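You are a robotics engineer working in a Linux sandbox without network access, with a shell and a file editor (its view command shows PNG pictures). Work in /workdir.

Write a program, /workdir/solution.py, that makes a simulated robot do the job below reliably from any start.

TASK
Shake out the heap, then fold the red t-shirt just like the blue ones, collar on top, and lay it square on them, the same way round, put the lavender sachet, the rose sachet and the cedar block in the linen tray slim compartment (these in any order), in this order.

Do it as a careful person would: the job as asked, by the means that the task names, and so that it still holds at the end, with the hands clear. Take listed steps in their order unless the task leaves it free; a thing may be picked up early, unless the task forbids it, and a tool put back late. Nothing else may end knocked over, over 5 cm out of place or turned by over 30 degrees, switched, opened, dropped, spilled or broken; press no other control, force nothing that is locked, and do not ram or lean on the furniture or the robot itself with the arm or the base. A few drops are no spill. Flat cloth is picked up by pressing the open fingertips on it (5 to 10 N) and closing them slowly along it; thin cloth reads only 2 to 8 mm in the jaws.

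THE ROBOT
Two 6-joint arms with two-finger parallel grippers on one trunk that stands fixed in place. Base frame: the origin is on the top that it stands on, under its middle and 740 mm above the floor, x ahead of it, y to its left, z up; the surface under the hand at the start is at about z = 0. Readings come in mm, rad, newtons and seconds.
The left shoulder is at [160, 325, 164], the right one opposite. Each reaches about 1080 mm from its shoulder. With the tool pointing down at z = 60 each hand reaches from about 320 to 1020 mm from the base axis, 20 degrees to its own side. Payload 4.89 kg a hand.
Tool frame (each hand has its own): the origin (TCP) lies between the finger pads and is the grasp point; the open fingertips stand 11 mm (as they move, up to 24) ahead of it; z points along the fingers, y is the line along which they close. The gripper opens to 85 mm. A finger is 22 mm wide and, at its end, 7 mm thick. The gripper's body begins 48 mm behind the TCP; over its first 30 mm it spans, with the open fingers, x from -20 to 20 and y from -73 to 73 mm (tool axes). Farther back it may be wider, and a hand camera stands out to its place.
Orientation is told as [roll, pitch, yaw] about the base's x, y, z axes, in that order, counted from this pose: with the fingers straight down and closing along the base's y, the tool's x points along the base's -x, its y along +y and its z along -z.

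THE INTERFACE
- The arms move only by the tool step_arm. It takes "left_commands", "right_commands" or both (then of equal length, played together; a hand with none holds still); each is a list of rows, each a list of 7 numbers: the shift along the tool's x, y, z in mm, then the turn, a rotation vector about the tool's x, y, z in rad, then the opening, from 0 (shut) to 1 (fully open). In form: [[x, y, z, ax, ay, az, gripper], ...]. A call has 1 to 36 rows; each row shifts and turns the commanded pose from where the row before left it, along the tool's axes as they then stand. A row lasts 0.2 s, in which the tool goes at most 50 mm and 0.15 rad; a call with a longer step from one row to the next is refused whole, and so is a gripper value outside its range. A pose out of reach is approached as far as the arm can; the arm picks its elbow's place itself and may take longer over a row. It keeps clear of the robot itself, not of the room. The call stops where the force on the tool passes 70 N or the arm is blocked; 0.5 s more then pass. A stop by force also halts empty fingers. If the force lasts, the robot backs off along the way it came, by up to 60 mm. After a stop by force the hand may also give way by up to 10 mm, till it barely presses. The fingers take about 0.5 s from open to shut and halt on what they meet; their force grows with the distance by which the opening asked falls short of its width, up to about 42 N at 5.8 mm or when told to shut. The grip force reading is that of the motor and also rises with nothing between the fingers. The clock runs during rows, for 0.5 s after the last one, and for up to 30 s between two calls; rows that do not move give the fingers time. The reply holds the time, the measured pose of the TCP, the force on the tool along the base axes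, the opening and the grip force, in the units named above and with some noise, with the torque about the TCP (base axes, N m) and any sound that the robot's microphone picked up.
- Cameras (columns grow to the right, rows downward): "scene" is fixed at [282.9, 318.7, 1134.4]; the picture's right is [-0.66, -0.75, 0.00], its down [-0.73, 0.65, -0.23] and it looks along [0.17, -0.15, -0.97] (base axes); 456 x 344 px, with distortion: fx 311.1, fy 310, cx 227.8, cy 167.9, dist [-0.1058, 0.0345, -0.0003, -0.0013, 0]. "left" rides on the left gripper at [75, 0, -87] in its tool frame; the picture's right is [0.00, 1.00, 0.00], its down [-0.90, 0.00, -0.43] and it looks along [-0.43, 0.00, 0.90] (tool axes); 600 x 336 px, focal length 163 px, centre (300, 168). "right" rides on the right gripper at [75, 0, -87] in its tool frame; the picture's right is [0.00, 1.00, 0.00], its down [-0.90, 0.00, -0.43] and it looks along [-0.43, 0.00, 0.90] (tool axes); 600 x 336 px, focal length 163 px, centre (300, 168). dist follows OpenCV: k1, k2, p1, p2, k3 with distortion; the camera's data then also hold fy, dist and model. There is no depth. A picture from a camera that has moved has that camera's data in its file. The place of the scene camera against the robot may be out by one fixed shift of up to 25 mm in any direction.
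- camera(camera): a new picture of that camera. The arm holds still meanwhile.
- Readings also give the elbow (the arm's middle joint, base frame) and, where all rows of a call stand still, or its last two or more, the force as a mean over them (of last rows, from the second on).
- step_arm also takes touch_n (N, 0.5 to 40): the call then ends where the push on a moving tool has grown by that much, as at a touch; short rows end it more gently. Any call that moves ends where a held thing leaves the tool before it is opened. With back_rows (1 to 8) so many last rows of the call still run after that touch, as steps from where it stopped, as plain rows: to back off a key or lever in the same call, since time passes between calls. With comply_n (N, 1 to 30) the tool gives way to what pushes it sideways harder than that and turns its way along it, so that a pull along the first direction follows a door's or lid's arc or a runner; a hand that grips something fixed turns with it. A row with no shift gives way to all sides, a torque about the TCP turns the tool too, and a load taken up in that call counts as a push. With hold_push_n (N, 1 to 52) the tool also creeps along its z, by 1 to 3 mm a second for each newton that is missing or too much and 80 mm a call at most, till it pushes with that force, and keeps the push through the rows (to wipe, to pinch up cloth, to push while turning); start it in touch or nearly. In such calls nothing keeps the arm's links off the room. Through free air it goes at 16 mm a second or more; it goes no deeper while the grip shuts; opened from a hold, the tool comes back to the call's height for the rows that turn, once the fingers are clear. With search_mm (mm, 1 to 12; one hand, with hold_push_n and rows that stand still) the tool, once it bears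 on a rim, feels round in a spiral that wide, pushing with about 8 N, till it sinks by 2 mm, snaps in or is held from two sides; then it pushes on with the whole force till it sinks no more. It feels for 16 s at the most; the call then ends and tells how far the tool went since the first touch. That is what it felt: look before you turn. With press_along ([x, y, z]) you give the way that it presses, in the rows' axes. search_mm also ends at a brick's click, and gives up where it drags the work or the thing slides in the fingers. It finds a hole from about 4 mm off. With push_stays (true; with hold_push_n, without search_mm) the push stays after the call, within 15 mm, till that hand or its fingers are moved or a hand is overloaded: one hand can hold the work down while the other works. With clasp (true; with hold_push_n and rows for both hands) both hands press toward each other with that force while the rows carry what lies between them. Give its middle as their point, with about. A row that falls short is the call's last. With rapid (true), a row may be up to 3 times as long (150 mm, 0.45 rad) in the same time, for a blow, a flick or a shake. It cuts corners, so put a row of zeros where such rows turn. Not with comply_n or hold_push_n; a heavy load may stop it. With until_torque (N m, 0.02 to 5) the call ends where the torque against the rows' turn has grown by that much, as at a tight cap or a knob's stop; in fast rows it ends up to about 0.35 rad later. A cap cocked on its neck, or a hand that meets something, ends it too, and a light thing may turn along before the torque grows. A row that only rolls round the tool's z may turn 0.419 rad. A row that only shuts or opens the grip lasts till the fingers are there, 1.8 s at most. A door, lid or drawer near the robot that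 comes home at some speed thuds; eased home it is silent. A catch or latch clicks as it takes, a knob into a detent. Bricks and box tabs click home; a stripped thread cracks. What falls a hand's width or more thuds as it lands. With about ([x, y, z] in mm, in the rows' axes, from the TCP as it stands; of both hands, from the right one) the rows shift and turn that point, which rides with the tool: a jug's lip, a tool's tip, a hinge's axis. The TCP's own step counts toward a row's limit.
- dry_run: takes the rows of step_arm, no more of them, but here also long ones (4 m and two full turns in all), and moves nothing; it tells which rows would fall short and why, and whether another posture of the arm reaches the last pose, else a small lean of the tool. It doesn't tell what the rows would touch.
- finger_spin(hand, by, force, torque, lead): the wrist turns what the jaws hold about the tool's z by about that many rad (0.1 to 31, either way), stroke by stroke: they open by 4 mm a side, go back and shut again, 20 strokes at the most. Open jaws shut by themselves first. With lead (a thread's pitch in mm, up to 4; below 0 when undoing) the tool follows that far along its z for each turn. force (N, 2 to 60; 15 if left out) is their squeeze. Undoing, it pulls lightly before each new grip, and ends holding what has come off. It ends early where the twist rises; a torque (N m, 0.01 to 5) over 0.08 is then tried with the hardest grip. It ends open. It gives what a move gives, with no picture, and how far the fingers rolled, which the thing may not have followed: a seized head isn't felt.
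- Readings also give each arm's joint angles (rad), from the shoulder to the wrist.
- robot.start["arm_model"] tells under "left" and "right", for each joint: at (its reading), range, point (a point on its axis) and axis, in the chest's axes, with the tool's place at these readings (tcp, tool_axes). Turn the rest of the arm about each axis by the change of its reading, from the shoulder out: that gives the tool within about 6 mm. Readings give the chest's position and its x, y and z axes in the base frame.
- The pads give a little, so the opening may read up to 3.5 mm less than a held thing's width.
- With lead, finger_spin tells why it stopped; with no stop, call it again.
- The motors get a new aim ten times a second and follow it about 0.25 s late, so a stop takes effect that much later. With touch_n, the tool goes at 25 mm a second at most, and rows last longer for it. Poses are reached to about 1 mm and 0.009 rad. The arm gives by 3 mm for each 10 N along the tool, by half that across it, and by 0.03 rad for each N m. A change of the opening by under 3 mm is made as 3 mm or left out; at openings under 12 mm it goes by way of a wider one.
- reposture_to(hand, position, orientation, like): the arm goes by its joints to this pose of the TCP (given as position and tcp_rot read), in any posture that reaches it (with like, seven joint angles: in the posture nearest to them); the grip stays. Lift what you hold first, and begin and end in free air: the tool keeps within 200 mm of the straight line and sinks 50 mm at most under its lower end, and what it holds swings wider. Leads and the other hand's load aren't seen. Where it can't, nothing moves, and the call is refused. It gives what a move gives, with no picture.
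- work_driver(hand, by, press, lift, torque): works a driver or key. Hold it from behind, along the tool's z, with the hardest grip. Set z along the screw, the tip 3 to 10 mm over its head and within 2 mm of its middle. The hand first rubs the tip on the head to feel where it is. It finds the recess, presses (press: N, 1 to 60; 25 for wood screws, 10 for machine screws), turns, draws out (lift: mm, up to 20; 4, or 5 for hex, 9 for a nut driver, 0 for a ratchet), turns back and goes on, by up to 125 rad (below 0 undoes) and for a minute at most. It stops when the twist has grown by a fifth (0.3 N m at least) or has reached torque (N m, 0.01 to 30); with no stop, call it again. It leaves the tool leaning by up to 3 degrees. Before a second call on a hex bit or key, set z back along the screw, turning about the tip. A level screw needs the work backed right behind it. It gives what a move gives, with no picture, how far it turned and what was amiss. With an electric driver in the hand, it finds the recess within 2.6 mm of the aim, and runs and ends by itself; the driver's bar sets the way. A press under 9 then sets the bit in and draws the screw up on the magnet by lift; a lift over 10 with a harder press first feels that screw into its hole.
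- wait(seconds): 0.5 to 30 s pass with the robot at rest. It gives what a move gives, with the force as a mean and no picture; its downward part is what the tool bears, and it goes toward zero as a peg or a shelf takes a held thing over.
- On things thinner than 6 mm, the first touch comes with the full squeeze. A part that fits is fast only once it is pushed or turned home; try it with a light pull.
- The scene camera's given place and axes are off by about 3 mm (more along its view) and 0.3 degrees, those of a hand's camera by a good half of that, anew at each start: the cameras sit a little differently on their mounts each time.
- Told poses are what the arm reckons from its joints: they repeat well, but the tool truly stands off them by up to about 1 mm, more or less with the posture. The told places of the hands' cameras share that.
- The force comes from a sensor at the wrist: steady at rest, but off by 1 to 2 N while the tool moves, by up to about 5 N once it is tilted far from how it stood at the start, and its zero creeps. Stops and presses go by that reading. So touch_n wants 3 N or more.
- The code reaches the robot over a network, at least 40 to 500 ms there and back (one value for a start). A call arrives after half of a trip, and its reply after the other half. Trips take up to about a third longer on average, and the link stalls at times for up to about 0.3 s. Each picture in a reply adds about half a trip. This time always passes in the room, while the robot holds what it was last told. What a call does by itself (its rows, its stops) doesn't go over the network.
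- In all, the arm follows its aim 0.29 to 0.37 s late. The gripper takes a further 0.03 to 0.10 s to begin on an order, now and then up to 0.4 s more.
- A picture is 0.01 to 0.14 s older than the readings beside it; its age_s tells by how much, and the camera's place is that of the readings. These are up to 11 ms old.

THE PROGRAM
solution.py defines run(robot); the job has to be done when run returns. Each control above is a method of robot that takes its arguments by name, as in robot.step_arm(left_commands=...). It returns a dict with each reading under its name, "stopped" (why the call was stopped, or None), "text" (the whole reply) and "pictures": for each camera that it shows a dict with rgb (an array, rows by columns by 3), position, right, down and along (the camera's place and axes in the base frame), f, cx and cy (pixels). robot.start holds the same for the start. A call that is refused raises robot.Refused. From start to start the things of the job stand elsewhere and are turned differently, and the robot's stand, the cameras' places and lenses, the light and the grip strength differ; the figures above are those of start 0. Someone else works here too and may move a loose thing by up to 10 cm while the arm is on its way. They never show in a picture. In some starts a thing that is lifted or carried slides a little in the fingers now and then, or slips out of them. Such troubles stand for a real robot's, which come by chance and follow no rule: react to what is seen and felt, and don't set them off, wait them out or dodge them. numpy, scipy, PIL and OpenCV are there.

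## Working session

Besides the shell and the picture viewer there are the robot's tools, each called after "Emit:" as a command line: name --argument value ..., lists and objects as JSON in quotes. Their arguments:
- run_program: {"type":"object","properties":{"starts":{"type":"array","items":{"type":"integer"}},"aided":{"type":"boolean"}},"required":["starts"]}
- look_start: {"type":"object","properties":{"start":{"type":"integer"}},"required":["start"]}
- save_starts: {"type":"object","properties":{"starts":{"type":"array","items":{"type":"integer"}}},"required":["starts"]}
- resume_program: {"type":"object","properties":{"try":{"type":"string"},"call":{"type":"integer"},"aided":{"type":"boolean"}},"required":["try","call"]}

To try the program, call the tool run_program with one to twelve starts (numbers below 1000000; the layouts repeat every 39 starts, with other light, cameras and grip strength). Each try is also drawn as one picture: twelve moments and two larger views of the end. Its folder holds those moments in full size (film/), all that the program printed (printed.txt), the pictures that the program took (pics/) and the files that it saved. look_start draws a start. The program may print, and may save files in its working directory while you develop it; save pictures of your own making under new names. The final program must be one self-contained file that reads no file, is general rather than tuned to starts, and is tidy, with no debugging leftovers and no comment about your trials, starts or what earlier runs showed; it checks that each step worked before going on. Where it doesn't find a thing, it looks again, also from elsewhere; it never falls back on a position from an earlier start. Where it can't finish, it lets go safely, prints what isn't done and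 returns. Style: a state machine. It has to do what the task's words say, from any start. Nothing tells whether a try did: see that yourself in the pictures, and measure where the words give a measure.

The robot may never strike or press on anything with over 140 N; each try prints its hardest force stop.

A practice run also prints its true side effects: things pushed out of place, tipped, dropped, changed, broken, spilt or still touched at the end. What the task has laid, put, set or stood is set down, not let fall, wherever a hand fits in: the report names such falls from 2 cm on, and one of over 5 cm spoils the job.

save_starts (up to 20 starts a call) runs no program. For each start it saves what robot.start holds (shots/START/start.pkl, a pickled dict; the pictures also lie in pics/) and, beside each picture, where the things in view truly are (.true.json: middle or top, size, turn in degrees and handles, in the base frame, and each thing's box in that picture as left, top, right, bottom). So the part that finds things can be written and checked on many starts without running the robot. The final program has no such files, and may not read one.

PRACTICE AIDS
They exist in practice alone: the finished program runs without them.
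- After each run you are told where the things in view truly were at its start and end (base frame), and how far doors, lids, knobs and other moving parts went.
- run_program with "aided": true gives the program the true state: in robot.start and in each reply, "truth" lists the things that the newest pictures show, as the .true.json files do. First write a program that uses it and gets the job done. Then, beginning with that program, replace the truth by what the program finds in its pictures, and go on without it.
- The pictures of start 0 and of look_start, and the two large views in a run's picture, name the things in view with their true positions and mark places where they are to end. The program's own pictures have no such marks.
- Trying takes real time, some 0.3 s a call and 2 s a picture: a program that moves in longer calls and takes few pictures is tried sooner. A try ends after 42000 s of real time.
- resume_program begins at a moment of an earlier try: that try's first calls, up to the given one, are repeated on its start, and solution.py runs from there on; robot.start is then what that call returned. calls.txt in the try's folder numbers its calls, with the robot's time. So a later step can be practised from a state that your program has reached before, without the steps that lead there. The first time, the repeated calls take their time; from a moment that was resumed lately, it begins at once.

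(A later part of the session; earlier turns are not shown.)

```bash
cd /workdir; mkdir -p dev; cat > dev/summ.py <<'E'
import pickle,json,numpy as np,cv2
ims=[];imr=[]
for s in range(40):
    d=pickle.load(open(f'shots/{s}/start.pkl','rb'))
    T={}
    for c in ('scene','left','right'):
        for i,t in enumerate(json.load(open(f'shots/{s}/pics/000_{c}.true.json'))['things']):
            T.setdefault(t['name'],[])
            t=dict(t);t.pop('box',None)
            if t not in T[t['name']]: T[t['name']].append(t)
    print('==',s,'cam',d['pictures']['scene']['position'],d['pictures']['scene']['rgb'].shape,round(d['pictures']['scene']['f']),d['pictures']['left']['rgb'].shape,d['pictures']['left']['f'],'L',d['left_position'],'R',d['right_position'], d['chest position'])
    for n,l in T.items():
        for t in l:
            print('   ',n,t.get('centre',t.get('top')),t.get('size'),t.get('yaw'),t.get('lies_open',''),t.get('top_z',''))
    ims.append(cv2.resize(d['pictures']['scene']['rgb'],(456,344)))
for k in range(2):
    rows=[np.hstack(ims[k*20+r*4:k*20+r*4+4]) for r in range(5)]
    cv2.imwrite(f'dev/sheet{k}.png',np.vstack(rows)[...,::-1])
E
python3 dev/summ.py
```

```text
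== 0 cam [ 282.9  318.7 1134.4] (344, 456, 3) 311 (336, 600, 3) 163.0 L [442.8, 630.9, 286.2] R [388.7, -11.6, 369.0] [-0.1, -0.1, 163.9]
    red t-shirt [312.0, -18.0, 32.0] None None 0.21 111.0
    lavender sachet [741.0, 318.0, 10.0] [54.0, 44.0, 19.0] 99.0  
    linen tray slim compartment [608.0, 394.0, 6.0] [240.0, 66.0] 105.0  
    rose sachet [759.0, 418.0, 10.0] [54.0, 44.0, 19.0] 63.0  
    cedar block [755.0, 525.0, 10.0] [48.0, 30.0, 20.0] 117.0  
    folded blue t-shirt [437.0, 342.0, 37.0] [189.0, 229.0, 21.0] 106.0  
    folded blue t-shirt [435.0, 346.0, 16.0] [189.0, 229.0, 21.0] 104.0  
    linen tray [474.0, 358.0, 11.0] [260.0, 360.0, 22.0] 105.0  
== 1 cam [ 281.7   98.7 1118.6] (344, 456, 3) 266 (336, 600, 3) 163.0 L [472.7, 483.8, 334.8] R [557.6, -65.9, 350.3] [-0.0, -0.1, 163.9]
    red t-shirt [334.0, -100.0, 32.0] None None 0.21 111.0
    lavender sachet [786.0, 246.0, 10.0] [54.0, 44.0, 19.0] -98.0  
    linen tray slim compartment [666.0, 309.0, 6.0] [240.0, 66.0] 88.0  
    rose sachet [767.0, 324.0, 10.0] [54.0, 44.0, 19.0] 76.0  
    cedar block [762.0, 428.0, 10.0] [48.0, 30.0, 20.0] 171.0  
    folded blue t-shirt [487.0, 310.0, 37.0] [189.0, 229.0, 21.0] 89.0  
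    folded blue t-shirt [489.0, 320.0, 16.0] [189.0, 229.0, 21.0] 87.0  
    linen tray [527.0, 314.0, 11.0] [260.0, 360.0, 22.0] 88.0  
== 2 cam [ 180.6  166.6 1062.5] (344, 456, 3) 341 (336, 600, 3) 163.0 L [432.0, 407.5, 290.5] R [560.8, -17.3, 316.5] [0.0, -0.1, 163.9]
    red t-shirt [390.0, 36.0, 32.0] None None 0.21 111.0
    lavender sachet [803.0, 284.0, 10.0] [54.0, 44.0, 19.0] 63.0  
    linen tray slim compartment [665.0, 359.0, 6.0] [240.0, 66.0] 98.0  
    rose sachet [807.0, 367.0, 10.0] [54.0, 44.0, 19.0] 91.0  
    cedar block [814.0, 449.0, 10.0] [48.0, 30.0, 20.0] -103.0  
    folded blue t-shirt [490.0, 329.0, 37.0] [189.0, 229.0, 21.0] 99.0  
    folded blue t-shirt [488.0, 332.0, 16.0] [189.0, 229.0, 21.0] 97.0  
    linen tray [528.0, 340.0, 11.0] [260.0, 360.0, 22.0] 98.0  
== 3 cam [ 426.5   54.3 1048.2] (344, 456, 3) 360 (336, 600, 3) 163.0 L [466.2, 610.5, 332.3] R [467.5, 82.5, 310.8] [-0.0, 0.0, 164.0]
    red t-shirt [282.0, 271.0, 32.0] None None 0.21 111.0
    lavender sachet [730.0, 452.0, 10.0] [54.0, 44.0, 19.0] 128.0  
    linen tray slim compartment [601.0, 543.0, 6.0] [240.0, 66.0] 85.0  
    rose sachet [720.0, 593.0, 10.0] [54.0, 44.0, 19.0] -55.0  
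    cedar block [759.0, 713.0, 10.0] [48.0, 30.0, 20.0] -169.0  
    folded blue t-shirt [423.0, 554.0, 37.0] [189.0, 229.0, 21.0] 86.0  
    folded blue t-shirt [425.0, 566.0, 16.0] [189.0, 229.0, 21.0] 83.0  
    linen tray [463.0, 555.0, 11.0] [260.0, 360.0, 22.0] 85.0  
== 4 cam [ 417.8  210.8 1117.8] (344, 456, 3) 301 (336, 600, 3) 163.0 L [417.8, 493.5, 337.4] R [475.0, 6.4, 326.3] [-0.2, 0.1, 163.9]
    red t-shirt [299.0, 57.0, 32.0] None None 0.21 111.0
    lavender sachet [831.0, 307.0, 10.0] [54.0, 44.0, 19.0] 129.0  
    linen tray slim compartment [717.0, 371.0, 6.0] [240.0, 66.0] 81.0  
    rose sachet [837.0, 422.0, 10.0] [54.0, 44.0, 19.0] -66.0  
    cedar block [827.0, 505.0, 10.0] [48.0, 30.0, 20.0] -8.0  
    folded blue t-shirt [540.0, 394.0, 37.0] [189.0, 229.0, 21.0] 82.0  
    folded blue t-shirt [543.0, 408.0, 16.0] [189.0, 229.0, 21.0] 79.0  
    linen tray [580.0, 393.0, 11.0] [260.0, 360.0, 22.0] 81.0  
== 5 cam [ 729.5  125.6 1073.9] (344, 456, 3) 386 (336, 600, 3) 163.0 L [451.2, 467.7, 291.7] R [388.4, 23.9, 363.7] [0.1, -0.0, 163.9]
    red t-shirt [409.0, 103.0, 32.0] None None 0.2 111.0
    lavender sachet [821.0, 373.0, 10.0] [54.0, 44.0, 19.0] 3.0  
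    linen tray slim compartment [692.0, 394.0, 6.0] [240.0, 66.0] 90.0  
    rose sachet [837.0, 286.0, 10.0] [54.0, 44.0, 19.0] 145.0  
    cedar block [838.0, 506.0, 10.0] [48.0, 30.0, 20.0] 69.0  
    folded blue t-shirt [514.0, 388.0, 37.0] [189.0, 229.0, 21.0] 92.0  
    folded blue t-shirt [515.0, 396.0, 16.0] [189.0, 229.0, 21.0] 89.0  
    linen tray [553.0, 393.0, 11.0] [260.0, 360.0, 22.0] 90.0  
== 6 cam [ 771.7  387.2 1077.5] (344, 456, 3) 266 (336, 600, 3) 163.0 L [558.3, 490.8, 337.6] R [474.0, 6.5, 280.5] [-0.1, 0.1, 163.8]
    red t-shirt [415.0, -9.0, 32.0] None None 0.2 111.0
    lavender sachet [871.0, 287.0, 10.0] [54.0, 44.0, 19.0] 71.0  
    linen tray slim compartment [774.0, 307.0, 6.0] [240.0, 66.0] 86.0  
    rose sachet [873.0, 402.0, 10.0] [54.0, 44.0, 19.0] -8.0  
    cedar block [793.0, 531.0, 10.0] [48.0, 30.0, 20.0] -10.0  
    folded blue t-shirt [596.0, 313.0, 37.0] [189.0, 229.0, 21.0] 88.0  
    folded blue t-shirt [597.0, 324.0, 16.0] [189.0, 229.0, 21.0] 85.0  
    linen tray [635.0, 315.0, 11.0] [260.0, 360.0, 22.0] 86.0  
== 7 cam [ 192.    13.5 1076.1] (344, 456, 3) 252 (336, 600, 3) 163.0 L [543.3, 453.8, 312.9] R [388.2, -15.9, 363.7] [-0.0, 0.0, 164.2]
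    red t-shirt [276.0, -98.0, 32.0] None None 0.21 111.0
    lavender sachet [763.0, 298.0, 10.0] [54.0, 44.0, 19.0] -166.0  
    linen tray slim compartment [582.0, 219.0, 6.0] [240.0, 66.0] 94.0  
    rose sachet [680.0, 239.0, 10.0] [54.0, 44.0, 19.0] 94.0  
    cedar block [676.0, 328.0, 10.0] [48.0, 30.0, 20.0] 60.0  
    folded blue t-shirt [404.0, 202.0, 37.0] [189.0, 229.0, 21.0] 95.0  
    folded blue t-shirt [402.0, 207.0, 16.0] [189.0, 229.0, 21.0] 93.0  
    linen tray [443.0, 209.0, 11.0] [260.0, 360.0, 22.0] 94.0  
== 8 cam [ 231.4  247.5 1077.7] (344, 456, 3) 306 (336, 600, 3) 163.0 L [537.8, 451.3, 301.8] R [552.9, -91.5, 294.3] [-0.0, 0.1, 164.1]
    red t-shirt [331.0, -79.0, 32.0] None None 0.21 111.0
    lavender sachet [709.0, 188.0, 10.0] [54.0, 44.0, 19.0] 112.0  
    linen tray slim compartment [561.0, 221.0, 6.0] [240.0, 66.0] 72.0  
    rose sachet [691.0, 332.0, 10.0] [54.0, 44.0, 19.0] 7.0  
    cedar block [713.0, 427.0, 10.0] [48.0, 30.0, 20.0] 114.0  
    folded blue t-shirt [390.0, 273.0, 37.0] [189.0, 229.0, 21.0] 73.0  
    folded blue t-shirt [395.0, 279.0, 16.0] [189.0, 229.0, 21.0] 70.0  
    linen tray [429.0, 265.0, 11.0] [260.0, 360.0, 22.0] 72.0  
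== 9 cam [ 294.4  120.2 1107.6] (344, 456, 3) 236 (336, 600, 3) 163.0 L [601.5, 461.4, 347.6] R [388.1, -8.1, 360.6] [0.0, 0.1, 164.0]
    red t-shirt [346.0, -69.0, 32.0] None None 0.21 111.0
    lavender sachet [740.0, 182.0, 10.0] [54.0, 44.0, 19.0] -107.0  
    linen tray slim compartment [650.0, 327.0, 6.0] [240.0, 66.0] 90.0  
    rose sachet [736.0, 291.0, 10.0] [54.0, 44.0, 19.0] 179.0  
    cedar block [749.0, 454.0, 10.0] [48.0, 30.0, 20.0] -93.0  
    folded blue t-shirt [472.0, 321.0, 37.0] [189.0, 229.0, 21.0] 92.0  
    folded blue t-shirt [473.0, 330.0, 16.0] [189.0, 229.0, 21.0] 89.0  
    linen tray [511.0, 327.0, 11.0] [260.0, 360.0, 22.0] 90.0  
== 10 cam [ 220.3   63.4 1065.1] (344, 456, 3) 271 (336, 600, 3) 163.0 L [452.1, 332.9, 345.2] R [550.4, -105.9, 305.8] [0.3, 0.2, 164.0]
    red t-shirt [263.0, -124.0, 32.0] None None 0.21 111.0
    lavender sachet [739.0, 169.0, 10.0] [54.0, 44.0, 19.0] -98.0  
    linen tray slim compartment [578.0, 234.0, 6.0] [240.0, 66.0] 89.0  
    rose sachet [753.0, 318.0, 10.0] [54.0, 44.0, 19.0] -71.0  
    cedar block [667.0, 353.0, 10.0] [48.0, 30.0, 20.0] 167.0  
    folded blue t-shirt [400.0, 233.0, 37.0] [189.0, 229.0, 21.0] 90.0  
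    folded blue t-shirt [401.0, 242.0, 16.0] [189.0, 229.0, 21.0] 87.0  
    linen tray [439.0, 237.0, 11.0] [260.0, 360.0, 22.0] 89.0  
== 11 cam [ 566.2  255.3 1095.5] (344, 456, 3) 236 (336, 600, 3) 163.0 L [485.1, 374.3, 369.0] R [474.3, -21.7, 348.7] [0.1, 0.0, 163.9]
    red t-shirt [330.0, -42.0, 32.0] None None 0.2 111.0
    lavender sachet [753.0, 204.0, 10.0] [54.0, 44.0, 19.0] 43.0  
    linen tray slim compartment [609.0, 291.0, 6.0] [240.0, 66.0] 83.0  
    rose sachet [738.0, 306.0, 10.0] [54.0, 44.0, 19.0] 134.0  
    cedar block [748.0, 458.0, 10.0] [48.0, 30.0, 20.0] -89.0  
    folded blue t-shirt [431.0, 308.0, 37.0] [189.0, 229.0, 21.0] 84.0  
    folded blue t-shirt [434.0, 322.0, 16.0] [189.0, 229.0, 21.0] 82.0  
    linen tray [471.0, 308.0, 11.0] [260.0, 360.0, 22.0] 83.0  
== 12 cam [ 256.   193.1 1098.4] (344, 456, 3) 302 (336, 600, 3) 163.0 L [380.3, 487.8, 310.7] R [559.5, -36.7, 342.4] [-0.0, -0.1, 164.0]
    red t-shirt [334.0, 58.0, 32.0] None None 0.21 111.0
    lavender sachet [781.0, 269.0, 10.0] [54.0, 44.0, 19.0] 61.0  
    linen tray slim compartment [616.0, 325.0, 6.0] [240.0, 66.0] 92.0  
    rose sachet [717.0, 411.0, 10.0] [54.0, 44.0, 19.0] 90.0  
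    cedar block [697.0, 495.0, 10.0] [48.0, 30.0, 20.0] 170.0  
    folded blue t-shirt [438.0, 314.0, 37.0] [189.0, 229.0, 21.0] 93.0  
    folded blue t-shirt [437.0, 321.0, 16.0] [189.0, 229.0, 21.0] 90.0  
    linen tray [477.0, 320.0, 11.0] [260.0, 360.0, 22.0] 92.0  
== 13 cam [ 487.6  310.6 1100.3] (344, 456, 3) 370 (336, 600, 3) 163.0 L [529.2, 431.7, 331.8] R [557.9, -62.8, 330.4] [-0.1, 0.1, 164.1]
    red t-shirt [288.0, -42.0, 32.0] None None 0.21 111.0
    lavender sachet [731.0, 155.0, 10.0] [54.0, 44.0, 19.0] 3.0  
    linen tray slim compartment [599.0, 228.0, 6.0] [240.0, 66.0] 87.0  
    rose sachet [702.0, 326.0, 10.0] [54.0, 44.0, 19.0] 99.0  
    cedar block [788.0, 241.0, 10.0] [48.0, 30.0, 20.0] 135.0  
    folded blue t-shirt [421.0, 232.0, 37.0] [189.0, 229.0, 21.0] 89.0  
    folded blue t-shirt [422.0, 242.0, 16.0] [189.0, 229.0, 21.0] 86.0  
    linen tray [460.0, 235.0, 11.0] [260.0, 360.0, 22.0] 87.0  
== 14 cam [ 238.3  301.3 1081.2] (344, 456, 3) 331 (336, 600, 3) 163.0 L [386.3, 585.4, 267.4] R [384.4, 49.6, 366.4] [0.1, 0.1, 164.1]
    red t-shirt [424.0, 176.0, 32.0] None None 0.2 111.0
    lavender sachet [854.0, 359.0, 10.0] [54.0, 44.0, 19.0] -144.0  
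    linen tray slim compartment [721.0, 382.0, 6.0] [240.0, 66.0] 73.0  
    rose sachet [867.0, 571.0, 10.0] [54.0, 44.0, 19.0] 70.0  
    cedar block [825.0, 647.0, 10.0] [48.0, 30.0, 20.0] -22.0  
    folded blue t-shirt [550.0, 430.0, 37.0] [189.0, 229.0, 21.0] 74.0  
    folded blue t-shirt [554.0, 438.0, 16.0] [189.0, 229.0, 21.0] 71.0  
    linen tray [589.0, 423.0, 11.0] [260.0, 360.0, 22.0] 73.0  
== 15 cam [ 198.5  160.3 1078. ] (344, 456, 3) 353 (336, 600, 3) 163.0 L [481.1, 391.3, 362.2] R [474.6, -13.3, 300.3] [-0.0, 0.0, 164.0]
    red t-shirt [317.0, -114.0, 32.0] None None 0.2 111.0
    lavender sachet [757.0, 210.0, 10.0] [54.0, 44.0, 19.0] 95.0  
    linen tray slim compartment [548.0, 289.0, 6.0] [240.0, 66.0] 108.0  
    rose sachet [670.0, 317.0, 10.0] [54.0, 44.0, 19.0] 100.0  
    cedar block [741.0, 400.0, 10.0] [48.0, 30.0, 20.0] 76.0  
    folded blue t-shirt [380.0, 229.0, 37.0] [189.0, 229.0, 21.0] 109.0  
    folded blue t-shirt [378.0, 235.0, 16.0] [189.0, 229.0, 21.0] 107.0  
    linen tray [416.0, 246.0, 11.0] [260.0, 360.0, 22.0] 108.0  
== 16 cam [ 731.7   95.1 1076.8] (344, 456, 3) 340 (336, 600, 3) 163.0 L [567.7, 450.0, 290.8] R [559.3, -49.4, 357.6] [-0.0, 0.1, 164.2]
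    red t-shirt [407.0, -14.0, 32.0] None None 0.2 111.0
    lavender sachet [810.0, 286.0, 10.0] [54.0, 44.0, 19.0] -135.0  
    linen tray slim compartment [655.0, 266.0, 6.0] [240.0, 66.0] 79.0  
    rose sachet [790.0, 406.0, 10.0] [54.0, 44.0, 19.0] 103.0  
    cedar block [801.0, 478.0, 10.0] [48.0, 30.0, 20.0] 94.0  
    folded blue t-shirt [479.0, 296.0, 37.0] [189.0, 229.0, 21.0] 80.0  
    folded blue t-shirt [482.0, 308.0, 16.0] [189.0, 229.0, 21.0] 77.0  
    linen tray [518.0, 293.0, 11.0] [260.0, 360.0, 22.0] 79.0  
== 17 cam [ 190.4   98.3 1063.7] (344, 456, 3) 314 (336, 600, 3) 163.0 L [525.6, 360.4, 372.4] R [547.1, -125.4, 277.7] [-0.0, 0.0, 164.1]
    red t-shirt [350.0, -80.0, 32.0] None None 0.21 111.0
    lavender sachet [674.0, 192.0, 10.0] [54.0, 44.0, 19.0] -14.0  
    linen tray slim compartment [552.0, 227.0, 6.0] [240.0, 66.0] 83.0  
    rose sachet [780.0, 263.0, 10.0] [54.0, 44.0, 19.0] 117.0  
    cedar block [651.0, 307.0, 10.0] [48.0, 30.0, 20.0] 0.0  
    folded blue t-shirt [375.0, 243.0, 37.0] [189.0, 229.0, 21.0] 84.0  
    folded blue t-shirt [377.0, 257.0, 16.0] [189.0, 229.0, 21.0] 82.0  
    linen tray [414.0, 243.0, 11.0] [260.0, 360.0, 22.0] 83.0  
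== 18 cam [ 680.4  116.2 1089.6] (344, 456, 3) 326 (336, 600, 3) 163.0 L [547.7, 391.3, 355.3] R [560.1, -35.7, 325.6] [0.1, 0.2, 164.0]
    red t-shirt [310.0, -99.0, 32.0] None None 0.21 111.0
    lavender sachet [822.0, 197.0, 10.0] [54.0, 44.0, 19.0] -148.0  
    linen tray slim compartment [669.0, 196.0, 6.0] [240.0, 66.0] 72.0  
    rose sachet [812.0, 305.0, 10.0] [54.0, 44.0, 19.0] 131.0  
    cedar block [800.0, 411.0, 10.0] [48.0, 30.0, 20.0] -161.0  
    folded blue t-shirt [498.0, 246.0, 37.0] [189.0, 229.0, 21.0] 73.0  
    folded blue t-shirt [503.0, 253.0, 16.0] [189.0, 229.0, 21.0] 71.0  
    linen tray [537.0, 239.0, 11.0] [260.0, 360.0, 22.0] 72.0  
== 19 cam [ 180.6  188.8 1106. ] (344, 456, 3) 336 (336, 600, 3) 163.0 L [593.3, 517.7, 363.2] R [557.4, -66.8, 276.8] [0.0, 0.1, 163.9]
    red t-shirt [236.0, -51.0, 32.0] None None 0.21 111.0
    lavender sachet [763.0, 156.0, 10.0] [54.0, 44.0, 19.0] 141.0  
    linen tray slim compartment [643.0, 321.0, 6.0] [240.0, 66.0] 95.0  
    rose sachet [754.0, 279.0, 10.0] [54.0, 44.0, 19.0] 112.0  
    cedar block [762.0, 410.0, 10.0] [48.0, 30.0, 20.0] 62.0  
    folded blue t-shirt [466.0, 299.0, 37.0] [189.0, 229.0, 21.0] 97.0  
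    folded blue t-shirt [464.0, 303.0, 16.0] [189.0, 229.0, 21.0] 94.0  
    linen tray [504.0, 308.0, 11.0] [260.0, 360.0, 22.0] 95.0  
== 20 cam [ 798.6  152.7 1074.8] (344, 456, 3) 313 (336, 600, 3) 163.0 L [668.5, 436.4, 266.7] R [553.5, -91.3, 344.9] [0.2, -0.0, 164.0]
    red t-shirt [451.0, -82.0, 32.0] None None 0.2 111.0
    lavender sachet [934.0, 157.0, 10.0] [54.0, 44.0, 19.0] 82.0  
    linen tray slim compartment [839.0, 263.0, 6.0] [240.0, 66.0] 90.0  
    rose sachet [934.0, 293.0, 10.0] [54.0, 44.0, 19.0] 92.0  
    cedar block [932.0, 426.0, 10.0] [48.0, 30.0, 20.0] 3.0  
    folded blue t-shirt [660.0, 259.0, 37.0] [189.0, 229.0, 21.0] 91.0  
    folded blue t-shirt [661.0, 268.0, 16.0] [189.0, 229.0, 21.0] 88.0  
    linen tray [700.0, 264.0, 11.0] [260.0, 360.0, 22.0] 90.0  
== 21 cam [ 599.7  377.9 1094. ] (344, 456, 3) 271 (336, 600, 3) 163.0 L [565.7, 529.6, 338.3] R [473.6, 30.3, 293.3] [0.1, -0.0, 164.0]
    red t-shirt [351.0, -32.0, 32.0] None None 0.2 111.0
    lavender sachet [733.0, 317.0, 10.0] [54.0, 44.0, 19.0] -125.0  
    linen tray slim compartment [601.0, 251.0, 6.0] [240.0, 66.0] 83.0  
    rose sachet [757.0, 453.0, 10.0] [54.0, 44.0, 19.0] -164.0  
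    cedar block [641.0, 465.0, 10.0] [48.0, 30.0, 20.0] 101.0  
    folded blue t-shirt [424.0, 268.0, 37.0] [189.0, 229.0, 21.0] 84.0  
    folded blue t-shirt [426.0, 281.0, 16.0] [189.0, 229.0, 21.0] 82.0  
    linen tray [463.0, 268.0, 11.0] [260.0, 360.0, 22.0] 83.0  
== 22 cam [ 255.2  163.8 1095. ] (344, 456, 3) 342 (336, 600, 3) 163.0 L [535.9, 393.0, 338.3] R [559.2, -46.4, 357.5] [-0.1, -0.1, 163.9]
    red t-shirt [284.0, -121.0, 32.0] None None 0.21 111.0
    lavender sachet [712.0, 229.0, 10.0] [54.0, 44.0, 19.0] -174.0  
    linen tray slim compartment [572.0, 215.0, 6.0] [240.0, 66.0] 76.0  
    rose sachet [749.0, 324.0, 10.0] [54.0, 44.0, 19.0] 91.0  
    cedar block [772.0, 402.0, 10.0] [48.0, 30.0, 20.0] 148.0  
    folded blue t-shirt [397.0, 253.0, 37.0] [189.0, 229.0, 21.0] 77.0  
    folded blue t-shirt [401.0, 264.0, 16.0] [189.0, 229.0, 21.0] 75.0  
    linen tray [437.0, 249.0, 11.0] [260.0, 360.0, 22.0] 76.0  
== 23 cam [ 535.3  132.9 1107.8] (344, 456, 3) 217 (336, 600, 3) 163.0 L [521.0, 465.5, 292.1] R [559.6, -38.3, 277.1] [-0.0, -0.1, 163.9]
    red t-shirt [511.0, 55.0, 32.0] None None 0.21 111.0
    lavender sachet [957.0, 271.0, 10.0] [54.0, 44.0, 19.0] 138.0  
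    linen tray slim compartment [742.0, 396.0, 6.0] [240.0, 66.0] 105.0  
    rose sachet [915.0, 436.0, 10.0] [54.0, 44.0, 19.0] 112.0  
    cedar block [896.0, 528.0, 10.0] [48.0, 30.0, 20.0] 51.0  
    folded blue t-shirt [571.0, 346.0, 37.0] [189.0, 229.0, 21.0] 106.0  
    folded blue t-shirt [569.0, 349.0, 16.0] [189.0, 229.0, 21.0] 103.0  
    linen tray [607.0, 361.0, 11.0] [260.0, 360.0, 22.0] 105.0  
== 24 cam [ 884.5  336.8 1066.9] (344, 456, 3) 300 (336, 600, 3) 163.0 L [525.7, 612.1, 319.9] R [387.9, 16.6, 361.0] [0.2, -0.2, 163.9]
    red t-shirt [400.0, -2.0, 32.0] None None 0.21 111.0
    lavender sachet [872.0, 262.0, 10.0] [54.0, 44.0, 19.0] 97.0  
    linen tray slim compartment [721.0, 409.0, 6.0] [240.0, 66.0] 103.0  
    rose sachet [848.0, 396.0, 10.0] [54.0, 44.0, 19.0] 79.0  
    cedar block [849.0, 497.0, 10.0] [48.0, 30.0, 20.0] -163.0  
    folded blue t-shirt [549.0, 363.0, 37.0] [189.0, 229.0, 21.0] 104.0  
    folded blue t-shirt [546.0, 365.0, 16.0] [189.0, 229.0, 21.0] 102.0  
    linen tray [586.0, 377.0, 11.0] [260.0, 360.0, 22.0] 103.0  
== 25 cam [ 180.8  -65.4 1061.3] (344, 456, 3) 239 (336, 600, 3) 163.0 L [606.5, 505.0, 299.5] R [387.8, -22.0, 370.3] [-0.1, 0.1, 164.1]
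    red t-shirt [301.0, -135.0, 32.0] None None 0.21 111.0
    lavender sachet [738.0, 182.0, 10.0] [54.0, 44.0, 19.0] 40.0  
    linen tray slim compartment [621.0, 208.0, 6.0] [240.0, 66.0] 85.0  
    rose sachet [739.0, 338.0, 10.0] [54.0, 44.0, 19.0] -53.0  
    cedar block [689.0, 409.0, 10.0] [48.0, 30.0, 20.0] 10.0  
    folded blue t-shirt [443.0, 218.0, 37.0] [189.0, 229.0, 21.0] 87.0  
    folded blue t-shirt [445.0, 229.0, 16.0] [189.0, 229.0, 21.0] 84.0  
    linen tray [482.0, 219.0, 11.0] [260.0, 360.0, 22.0] 85.0  
== 26 cam [ 587.7  329.7 1079.9] (344, 456, 3) 261 (336, 600, 3) 163.0 L [548.9, 399.4, 265.3] R [558.1, -61.8, 344.3] [-0.2, 0.0, 163.8]
    red t-shirt [258.0, -85.0, 32.0] None None 0.21 111.0
    lavender sachet [749.0, 171.0, 10.0] [54.0, 44.0, 19.0] 165.0  
    linen tray slim compartment [636.0, 296.0, 6.0] [240.0, 66.0] 84.0  
    rose sachet [757.0, 297.0, 10.0] [54.0, 44.0, 19.0] 86.0  
    cedar block [735.0, 429.0, 10.0] [48.0, 30.0, 20.0] -113.0  
    folded blue t-shirt [458.0, 310.0, 37.0] [189.0, 229.0, 21.0] 85.0  
    folded blue t-shirt [460.0, 322.0, 16.0] [189.0, 229.0, 21.0] 83.0  
    linen tray [497.0, 311.0, 11.0] [260.0, 360.0, 22.0] 84.0  
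== 27 cam [ 357.2  178.  1101.8] (344, 456, 3) 339 (336, 600, 3) 163.0 L [617.9, 458.8, 296.1] R [559.2, -46.7, 340.5] [0.0, 0.1, 164.1]
    red t-shirt [365.0, -37.0, 32.0] None None 0.21 111.0
    lavender sachet [853.0, 239.0, 10.0] [54.0, 44.0, 19.0] -4.0  
    linen tray slim compartment [699.0, 280.0, 6.0] [240.0, 66.0] 90.0  
    rose sachet [863.0, 310.0, 10.0] [54.0, 44.0, 19.0] -8.0  
    cedar block [787.0, 370.0, 10.0] [48.0, 30.0, 20.0] 167.0  
    folded blue t-shirt [521.0, 274.0, 37.0] [189.0, 229.0, 21.0] 92.0  
    folded blue t-shirt [521.0, 282.0, 16.0] [189.0, 229.0, 21.0] 89.0  
    linen tray [560.0, 279.0, 11.0] [260.0, 360.0, 22.0] 90.0  
== 28 cam [ 222.1  115.2 1062.6] (344, 456, 3) 319 (336, 600, 3) 163.0 L [556.8, 407.2, 295.3] R [553.9, -88.0, 355.1] [0.2, -0.1, 164.0]
    red t-shirt [424.0, -131.0, 32.0] None None 0.21 111.0
    lavender sachet [835.0, 242.0, 10.0] [54.0, 44.0, 19.0] 147.0  
    linen tray slim compartment [715.0, 221.0, 6.0] [240.0, 66.0] 92.0  
    rose sachet [853.0, 337.0, 10.0] [54.0, 44.0, 19.0] 75.0  
    cedar block [837.0, 429.0, 10.0] [48.0, 30.0, 20.0] 70.0  
    folded blue t-shirt [537.0, 210.0, 37.0] [189.0, 229.0, 21.0] 93.0  
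    folded blue t-shirt [536.0, 217.0, 16.0] [189.0, 229.0, 21.0] 90.0  
    linen tray [576.0, 216.0, 11.0] [260.0, 360.0, 22.0] 92.0  
== 29 cam [ 518.2  547.  1050.4] (344, 456, 3) 379 (336, 600, 3) 163.0 L [552.7, 502.3, 312.5] R [474.2, -8.0, 292.8] [-0.1, -0.1, 163.9]
    red t-shirt [439.0, 26.0, 32.0] None None 0.21 111.0
    lavender sachet [844.0, 267.0, 10.0] [54.0, 44.0, 19.0] 107.0  
    linen tray slim compartment [740.0, 277.0, 6.0] [240.0, 66.0] 90.0  
    rose sachet [866.0, 359.0, 10.0] [54.0, 44.0, 19.0] 70.0  
    cedar block [826.0, 454.0, 10.0] [48.0, 30.0, 20.0] 16.0  
    folded blue t-shirt [562.0, 271.0, 37.0] [189.0, 229.0, 21.0] 92.0  
    folded blue t-shirt [563.0, 279.0, 16.0] [189.0, 229.0, 21.0] 89.0  
    linen tray [601.0, 276.0, 11.0] [260.0, 360.0, 22.0] 90.0  
== 30 cam [ 378.9   89.7 1111.7] (344, 456, 3) 339 (336, 600, 3) 163.0 L [586.3, 468.2, 338.2] R [561.2, -15.1, 317.7] [0.0, -0.1, 163.9]
    red t-shirt [231.0, -83.0, 32.0] None None 0.21 111.0
    lavender sachet [755.0, 165.0, 10.0] [54.0, 44.0, 19.0] -97.0  
    linen tray slim compartment [551.0, 241.0, 6.0] [240.0, 66.0] 85.0  
    rose sachet [702.0, 277.0, 10.0] [54.0, 44.0, 19.0] -160.0  
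    cedar block [660.0, 369.0, 10.0] [48.0, 30.0, 20.0] 131.0  
    folded blue t-shirt [373.0, 251.0, 37.0] [189.0, 229.0, 21.0] 86.0  
    folded blue t-shirt [375.0, 263.0, 16.0] [189.0, 229.0, 21.0] 84.0  
    linen tray [413.0, 253.0, 11.0] [260.0, 360.0, 22.0] 85.0  
== 31 cam [ 670.8  285.7 1099.2] (344, 456, 3) 311 (336, 600, 3) 163.0 L [445.0, 507.9, 367.9] R [388.7, 9.8, 340.0] [0.1, -0.0, 163.9]
    red t-shirt [342.0, 60.0, 32.0] None None 0.21 111.0
    lavender sachet [815.0, 337.0, 10.0] [54.0, 44.0, 19.0] -17.0  
    linen tray slim compartment [674.0, 381.0, 6.0] [240.0, 66.0] 74.0  
    rose sachet [806.0, 492.0, 10.0] [54.0, 44.0, 19.0] 104.0  
    cedar block [817.0, 569.0, 10.0] [48.0, 30.0, 20.0] 166.0  
    folded blue t-shirt [502.0, 425.0, 37.0] [189.0, 229.0, 21.0] 75.0  
    folded blue t-shirt [506.0, 434.0, 16.0] [189.0, 229.0, 21.0] 73.0  
    linen tray [541.0, 419.0, 11.0] [260.0, 360.0, 22.0] 74.0  
== 32 cam [  90.2   91.3 1414.7] (344, 456, 3) 398 (336, 600, 3) 163.0 L [634.6, 429.7, 281.6] R [474.5, -15.9, 347.4] [-0.0, 0.1, 164.0]
    red t-shirt [292.0, -105.0, 32.0] None None 0.2 111.0
    lavender sachet [761.0, 183.0, 10.0] [54.0, 44.0, 19.0] 133.0  
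    linen tray slim compartment [661.0, 210.0, 6.0] [240.0, 66.0] 93.0  
    rose sachet [764.0, 320.0, 10.0] [54.0, 44.0, 19.0] 45.0  
    cedar block [680.0, 395.0, 10.0] [48.0, 30.0, 20.0] -45.0  
    folded blue t-shirt [483.0, 195.0, 37.0] [189.0, 229.0, 21.0] 94.0  
    folded blue t-shirt [481.0, 201.0, 16.0] [189.0, 229.0, 21.0] 92.0  
    linen tray [522.0, 202.0, 11.0] [260.0, 360.0, 22.0] 93.0  
== 33 cam [ 740.3  204.2 1106.1] (344, 456, 3) 320 (336, 600, 3) 163.0 L [461.7, 550.7, 327.3] R [474.7, -13.1, 350.8] [0.1, 0.0, 163.9]
    red t-shirt [392.0, 63.0, 32.0] None None 0.21 111.0
    lavender sachet [885.0, 315.0, 10.0] [54.0, 44.0, 19.0] 136.0  
    linen tray slim compartment [765.0, 431.0, 6.0] [240.0, 66.0] 81.0  
    rose sachet [877.0, 442.0, 10.0] [54.0, 44.0, 19.0] -176.0  
    cedar block [921.0, 582.0, 10.0] [48.0, 30.0, 20.0] -53.0  
    folded blue t-shirt [588.0, 455.0, 37.0] [189.0, 229.0, 21.0] 82.0  
    folded blue t-shirt [591.0, 469.0, 16.0] [189.0, 229.0, 21.0] 79.0  
    linen tray [628.0, 454.0, 11.0] [260.0, 360.0, 22.0] 81.0  
== 34 cam [ 250.3  310.6 1125.1] (344, 456, 3) 317 (336, 600, 3) 163.0 L [566.7, 566.1, 371.1] R [557.2, -64.6, 309.7] [0.1, 0.1, 163.9]
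    red t-shirt [318.0, -94.0, 32.0] None None 0.2 111.0
    lavender sachet [726.0, 205.0, 10.0] [54.0, 44.0, 19.0] 103.0  
    linen tray slim compartment [615.0, 254.0, 6.0] [240.0, 66.0] 102.0  
    rose sachet [732.0, 320.0, 10.0] [54.0, 44.0, 19.0] -75.0  
    cedar block [741.0, 430.0, 10.0] [48.0, 30.0, 20.0] 10.0  
    folded blue t-shirt [442.0, 211.0, 37.0] [189.0, 229.0, 21.0] 104.0  
    folded blue t-shirt [440.0, 213.0, 16.0] [189.0, 229.0, 21.0] 101.0  
    linen tray [479.0, 224.0, 11.0] [260.0, 360.0, 22.0] 102.0  
== 35 cam [ 788.1  207.1 1058.9] (344, 456, 3) 340 (336, 600, 3) 163.0 L [449.7, 465.3, 297.4] R [559.9, -32.3, 344.2] [-0.0, 0.2, 164.1]
    red t-shirt [310.0, -7.0, 32.0] None None 0.2 111.0
    lavender sachet [787.0, 318.0, 10.0] [54.0, 44.0, 19.0] -175.0  
    linen tray slim compartment [630.0, 365.0, 6.0] [240.0, 66.0] 77.0  
    rose sachet [800.0, 411.0, 10.0] [54.0, 44.0, 19.0] 108.0  
    cedar block [762.0, 527.0, 10.0] [48.0, 30.0, 20.0] 104.0  
    folded blue t-shirt [455.0, 399.0, 37.0] [189.0, 229.0, 21.0] 79.0  
    folded blue t-shirt [459.0, 410.0, 16.0] [189.0, 229.0, 21.0] 76.0  
    linen tray [494.0, 395.0, 11.0] [260.0, 360.0, 22.0] 77.0  
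== 36 cam [ 141.2  122.9 1050. ] (344, 456, 3) 319 (336, 600, 3) 163.0 L [597.7, 449.4, 277.6] R [546.2, -129.2, 355.7] [0.1, -0.1, 164.0]
    red t-shirt [328.0, 6.0, 32.0] None None 0.2 111.0
    lavender sachet [722.0, 161.0, 10.0] [54.0, 44.0, 19.0] -15.0  
    linen tray slim compartment [596.0, 201.0, 6.0] [240.0, 66.0] 74.0  
    rose sachet [763.0, 274.0, 10.0] [54.0, 44.0, 19.0] 72.0  
    cedar block [805.0, 402.0, 10.0] [48.0, 30.0, 20.0] 149.0  
    folded blue t-shirt [423.0, 245.0, 37.0] [189.0, 229.0, 21.0] 75.0  
    folded blue t-shirt [427.0, 254.0, 16.0] [189.0, 229.0, 21.0] 73.0  
    linen tray [462.0, 239.0, 11.0] [260.0, 360.0, 22.0] 74.0  
== 37 cam [ 463.1  335.  1117.6] (344, 456, 3) 305 (336, 600, 3) 163.0 L [500.7, 603.0, 354.7] R [382.5, 66.9, 313.0] [-0.1, -0.0, 163.9]
    red t-shirt [425.0, 117.0, 32.0] None None 0.2 111.0
    lavender sachet [824.0, 425.0, 10.0] [54.0, 44.0, 19.0] 112.0  
    linen tray slim compartment [698.0, 488.0, 6.0] [240.0, 66.0] 107.0  
    rose sachet [863.0, 540.0, 10.0] [54.0, 44.0, 19.0] 71.0  
    cedar block [852.0, 628.0, 10.0] [48.0, 30.0, 20.0] 0.0  
    folded blue t-shirt [529.0, 432.0, 37.0] [189.0, 229.0, 21.0] 108.0  
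    folded blue t-shirt [526.0, 437.0, 16.0] [189.0, 229.0, 21.0] 105.0  
    linen tray [565.0, 448.0, 11.0] [260.0, 360.0, 22.0] 107.0  
== 38 cam [ 653.7  318.3 1103.8] (344, 456, 3) 243 (336, 600, 3) 163.0 L [443.0, 437.1, 334.1] R [387.9, 7.0, 367.6] [-0.2, 0.0, 163.9]
    red t-shirt [411.0, 27.0, 32.0] None None 0.21 111.0
    lavender sachet [853.0, 342.0, 10.0] [54.0, 44.0, 19.0] -153.0  
    linen tray slim compartment [697.0, 401.0, 6.0] [240.0, 66.0] 88.0  
    rose sachet [816.0, 424.0, 10.0] [54.0, 44.0, 19.0] 84.0  
    cedar block [832.0, 521.0, 10.0] [48.0, 30.0, 20.0] 106.0  
    folded blue t-shirt [518.0, 404.0, 37.0] [189.0, 229.0, 21.0] 89.0  
    folded blue t-shirt [520.0, 414.0, 16.0] [189.0, 229.0, 21.0] 86.0  
    linen tray [558.0, 407.0, 11.0] [260.0, 360.0, 22.0] 88.0  
== 39 cam [ 161.1  160.8 1078.7] (344, 456, 3) 278 (336, 600, 3) 163.0 L [423.2, 485.1, 266.3] R [473.7, 34.1, 315.6] [0.1, -0.1, 164.0]
    red t-shirt [312.0, -18.0, 32.0] None None 0.21 111.0
    lavender sachet [741.0, 318.0, 10.0] [54.0, 44.0, 19.0] 99.0  
    linen tray slim compartment [608.0, 394.0, 6.0] [240.0, 66.0] 105.0  
    rose sachet [759.0, 418.0, 10.0] [54.0, 44.0, 19.0] 63.0  
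    cedar block [755.0, 525.0, 10.0] [48.0, 30.0, 20.0] 117.0  
    folded blue t-shirt [437.0, 342.0, 37.0] [189.0, 229.0, 21.0] 106.0  
    folded blue t-shirt [435.0, 346.0, 16.0] [189.0, 229.0, 21.0] 104.0  
    linen tray [474.0, 358.0, 11.0] [260.0, 360.0, 22.0] 105.0  
```

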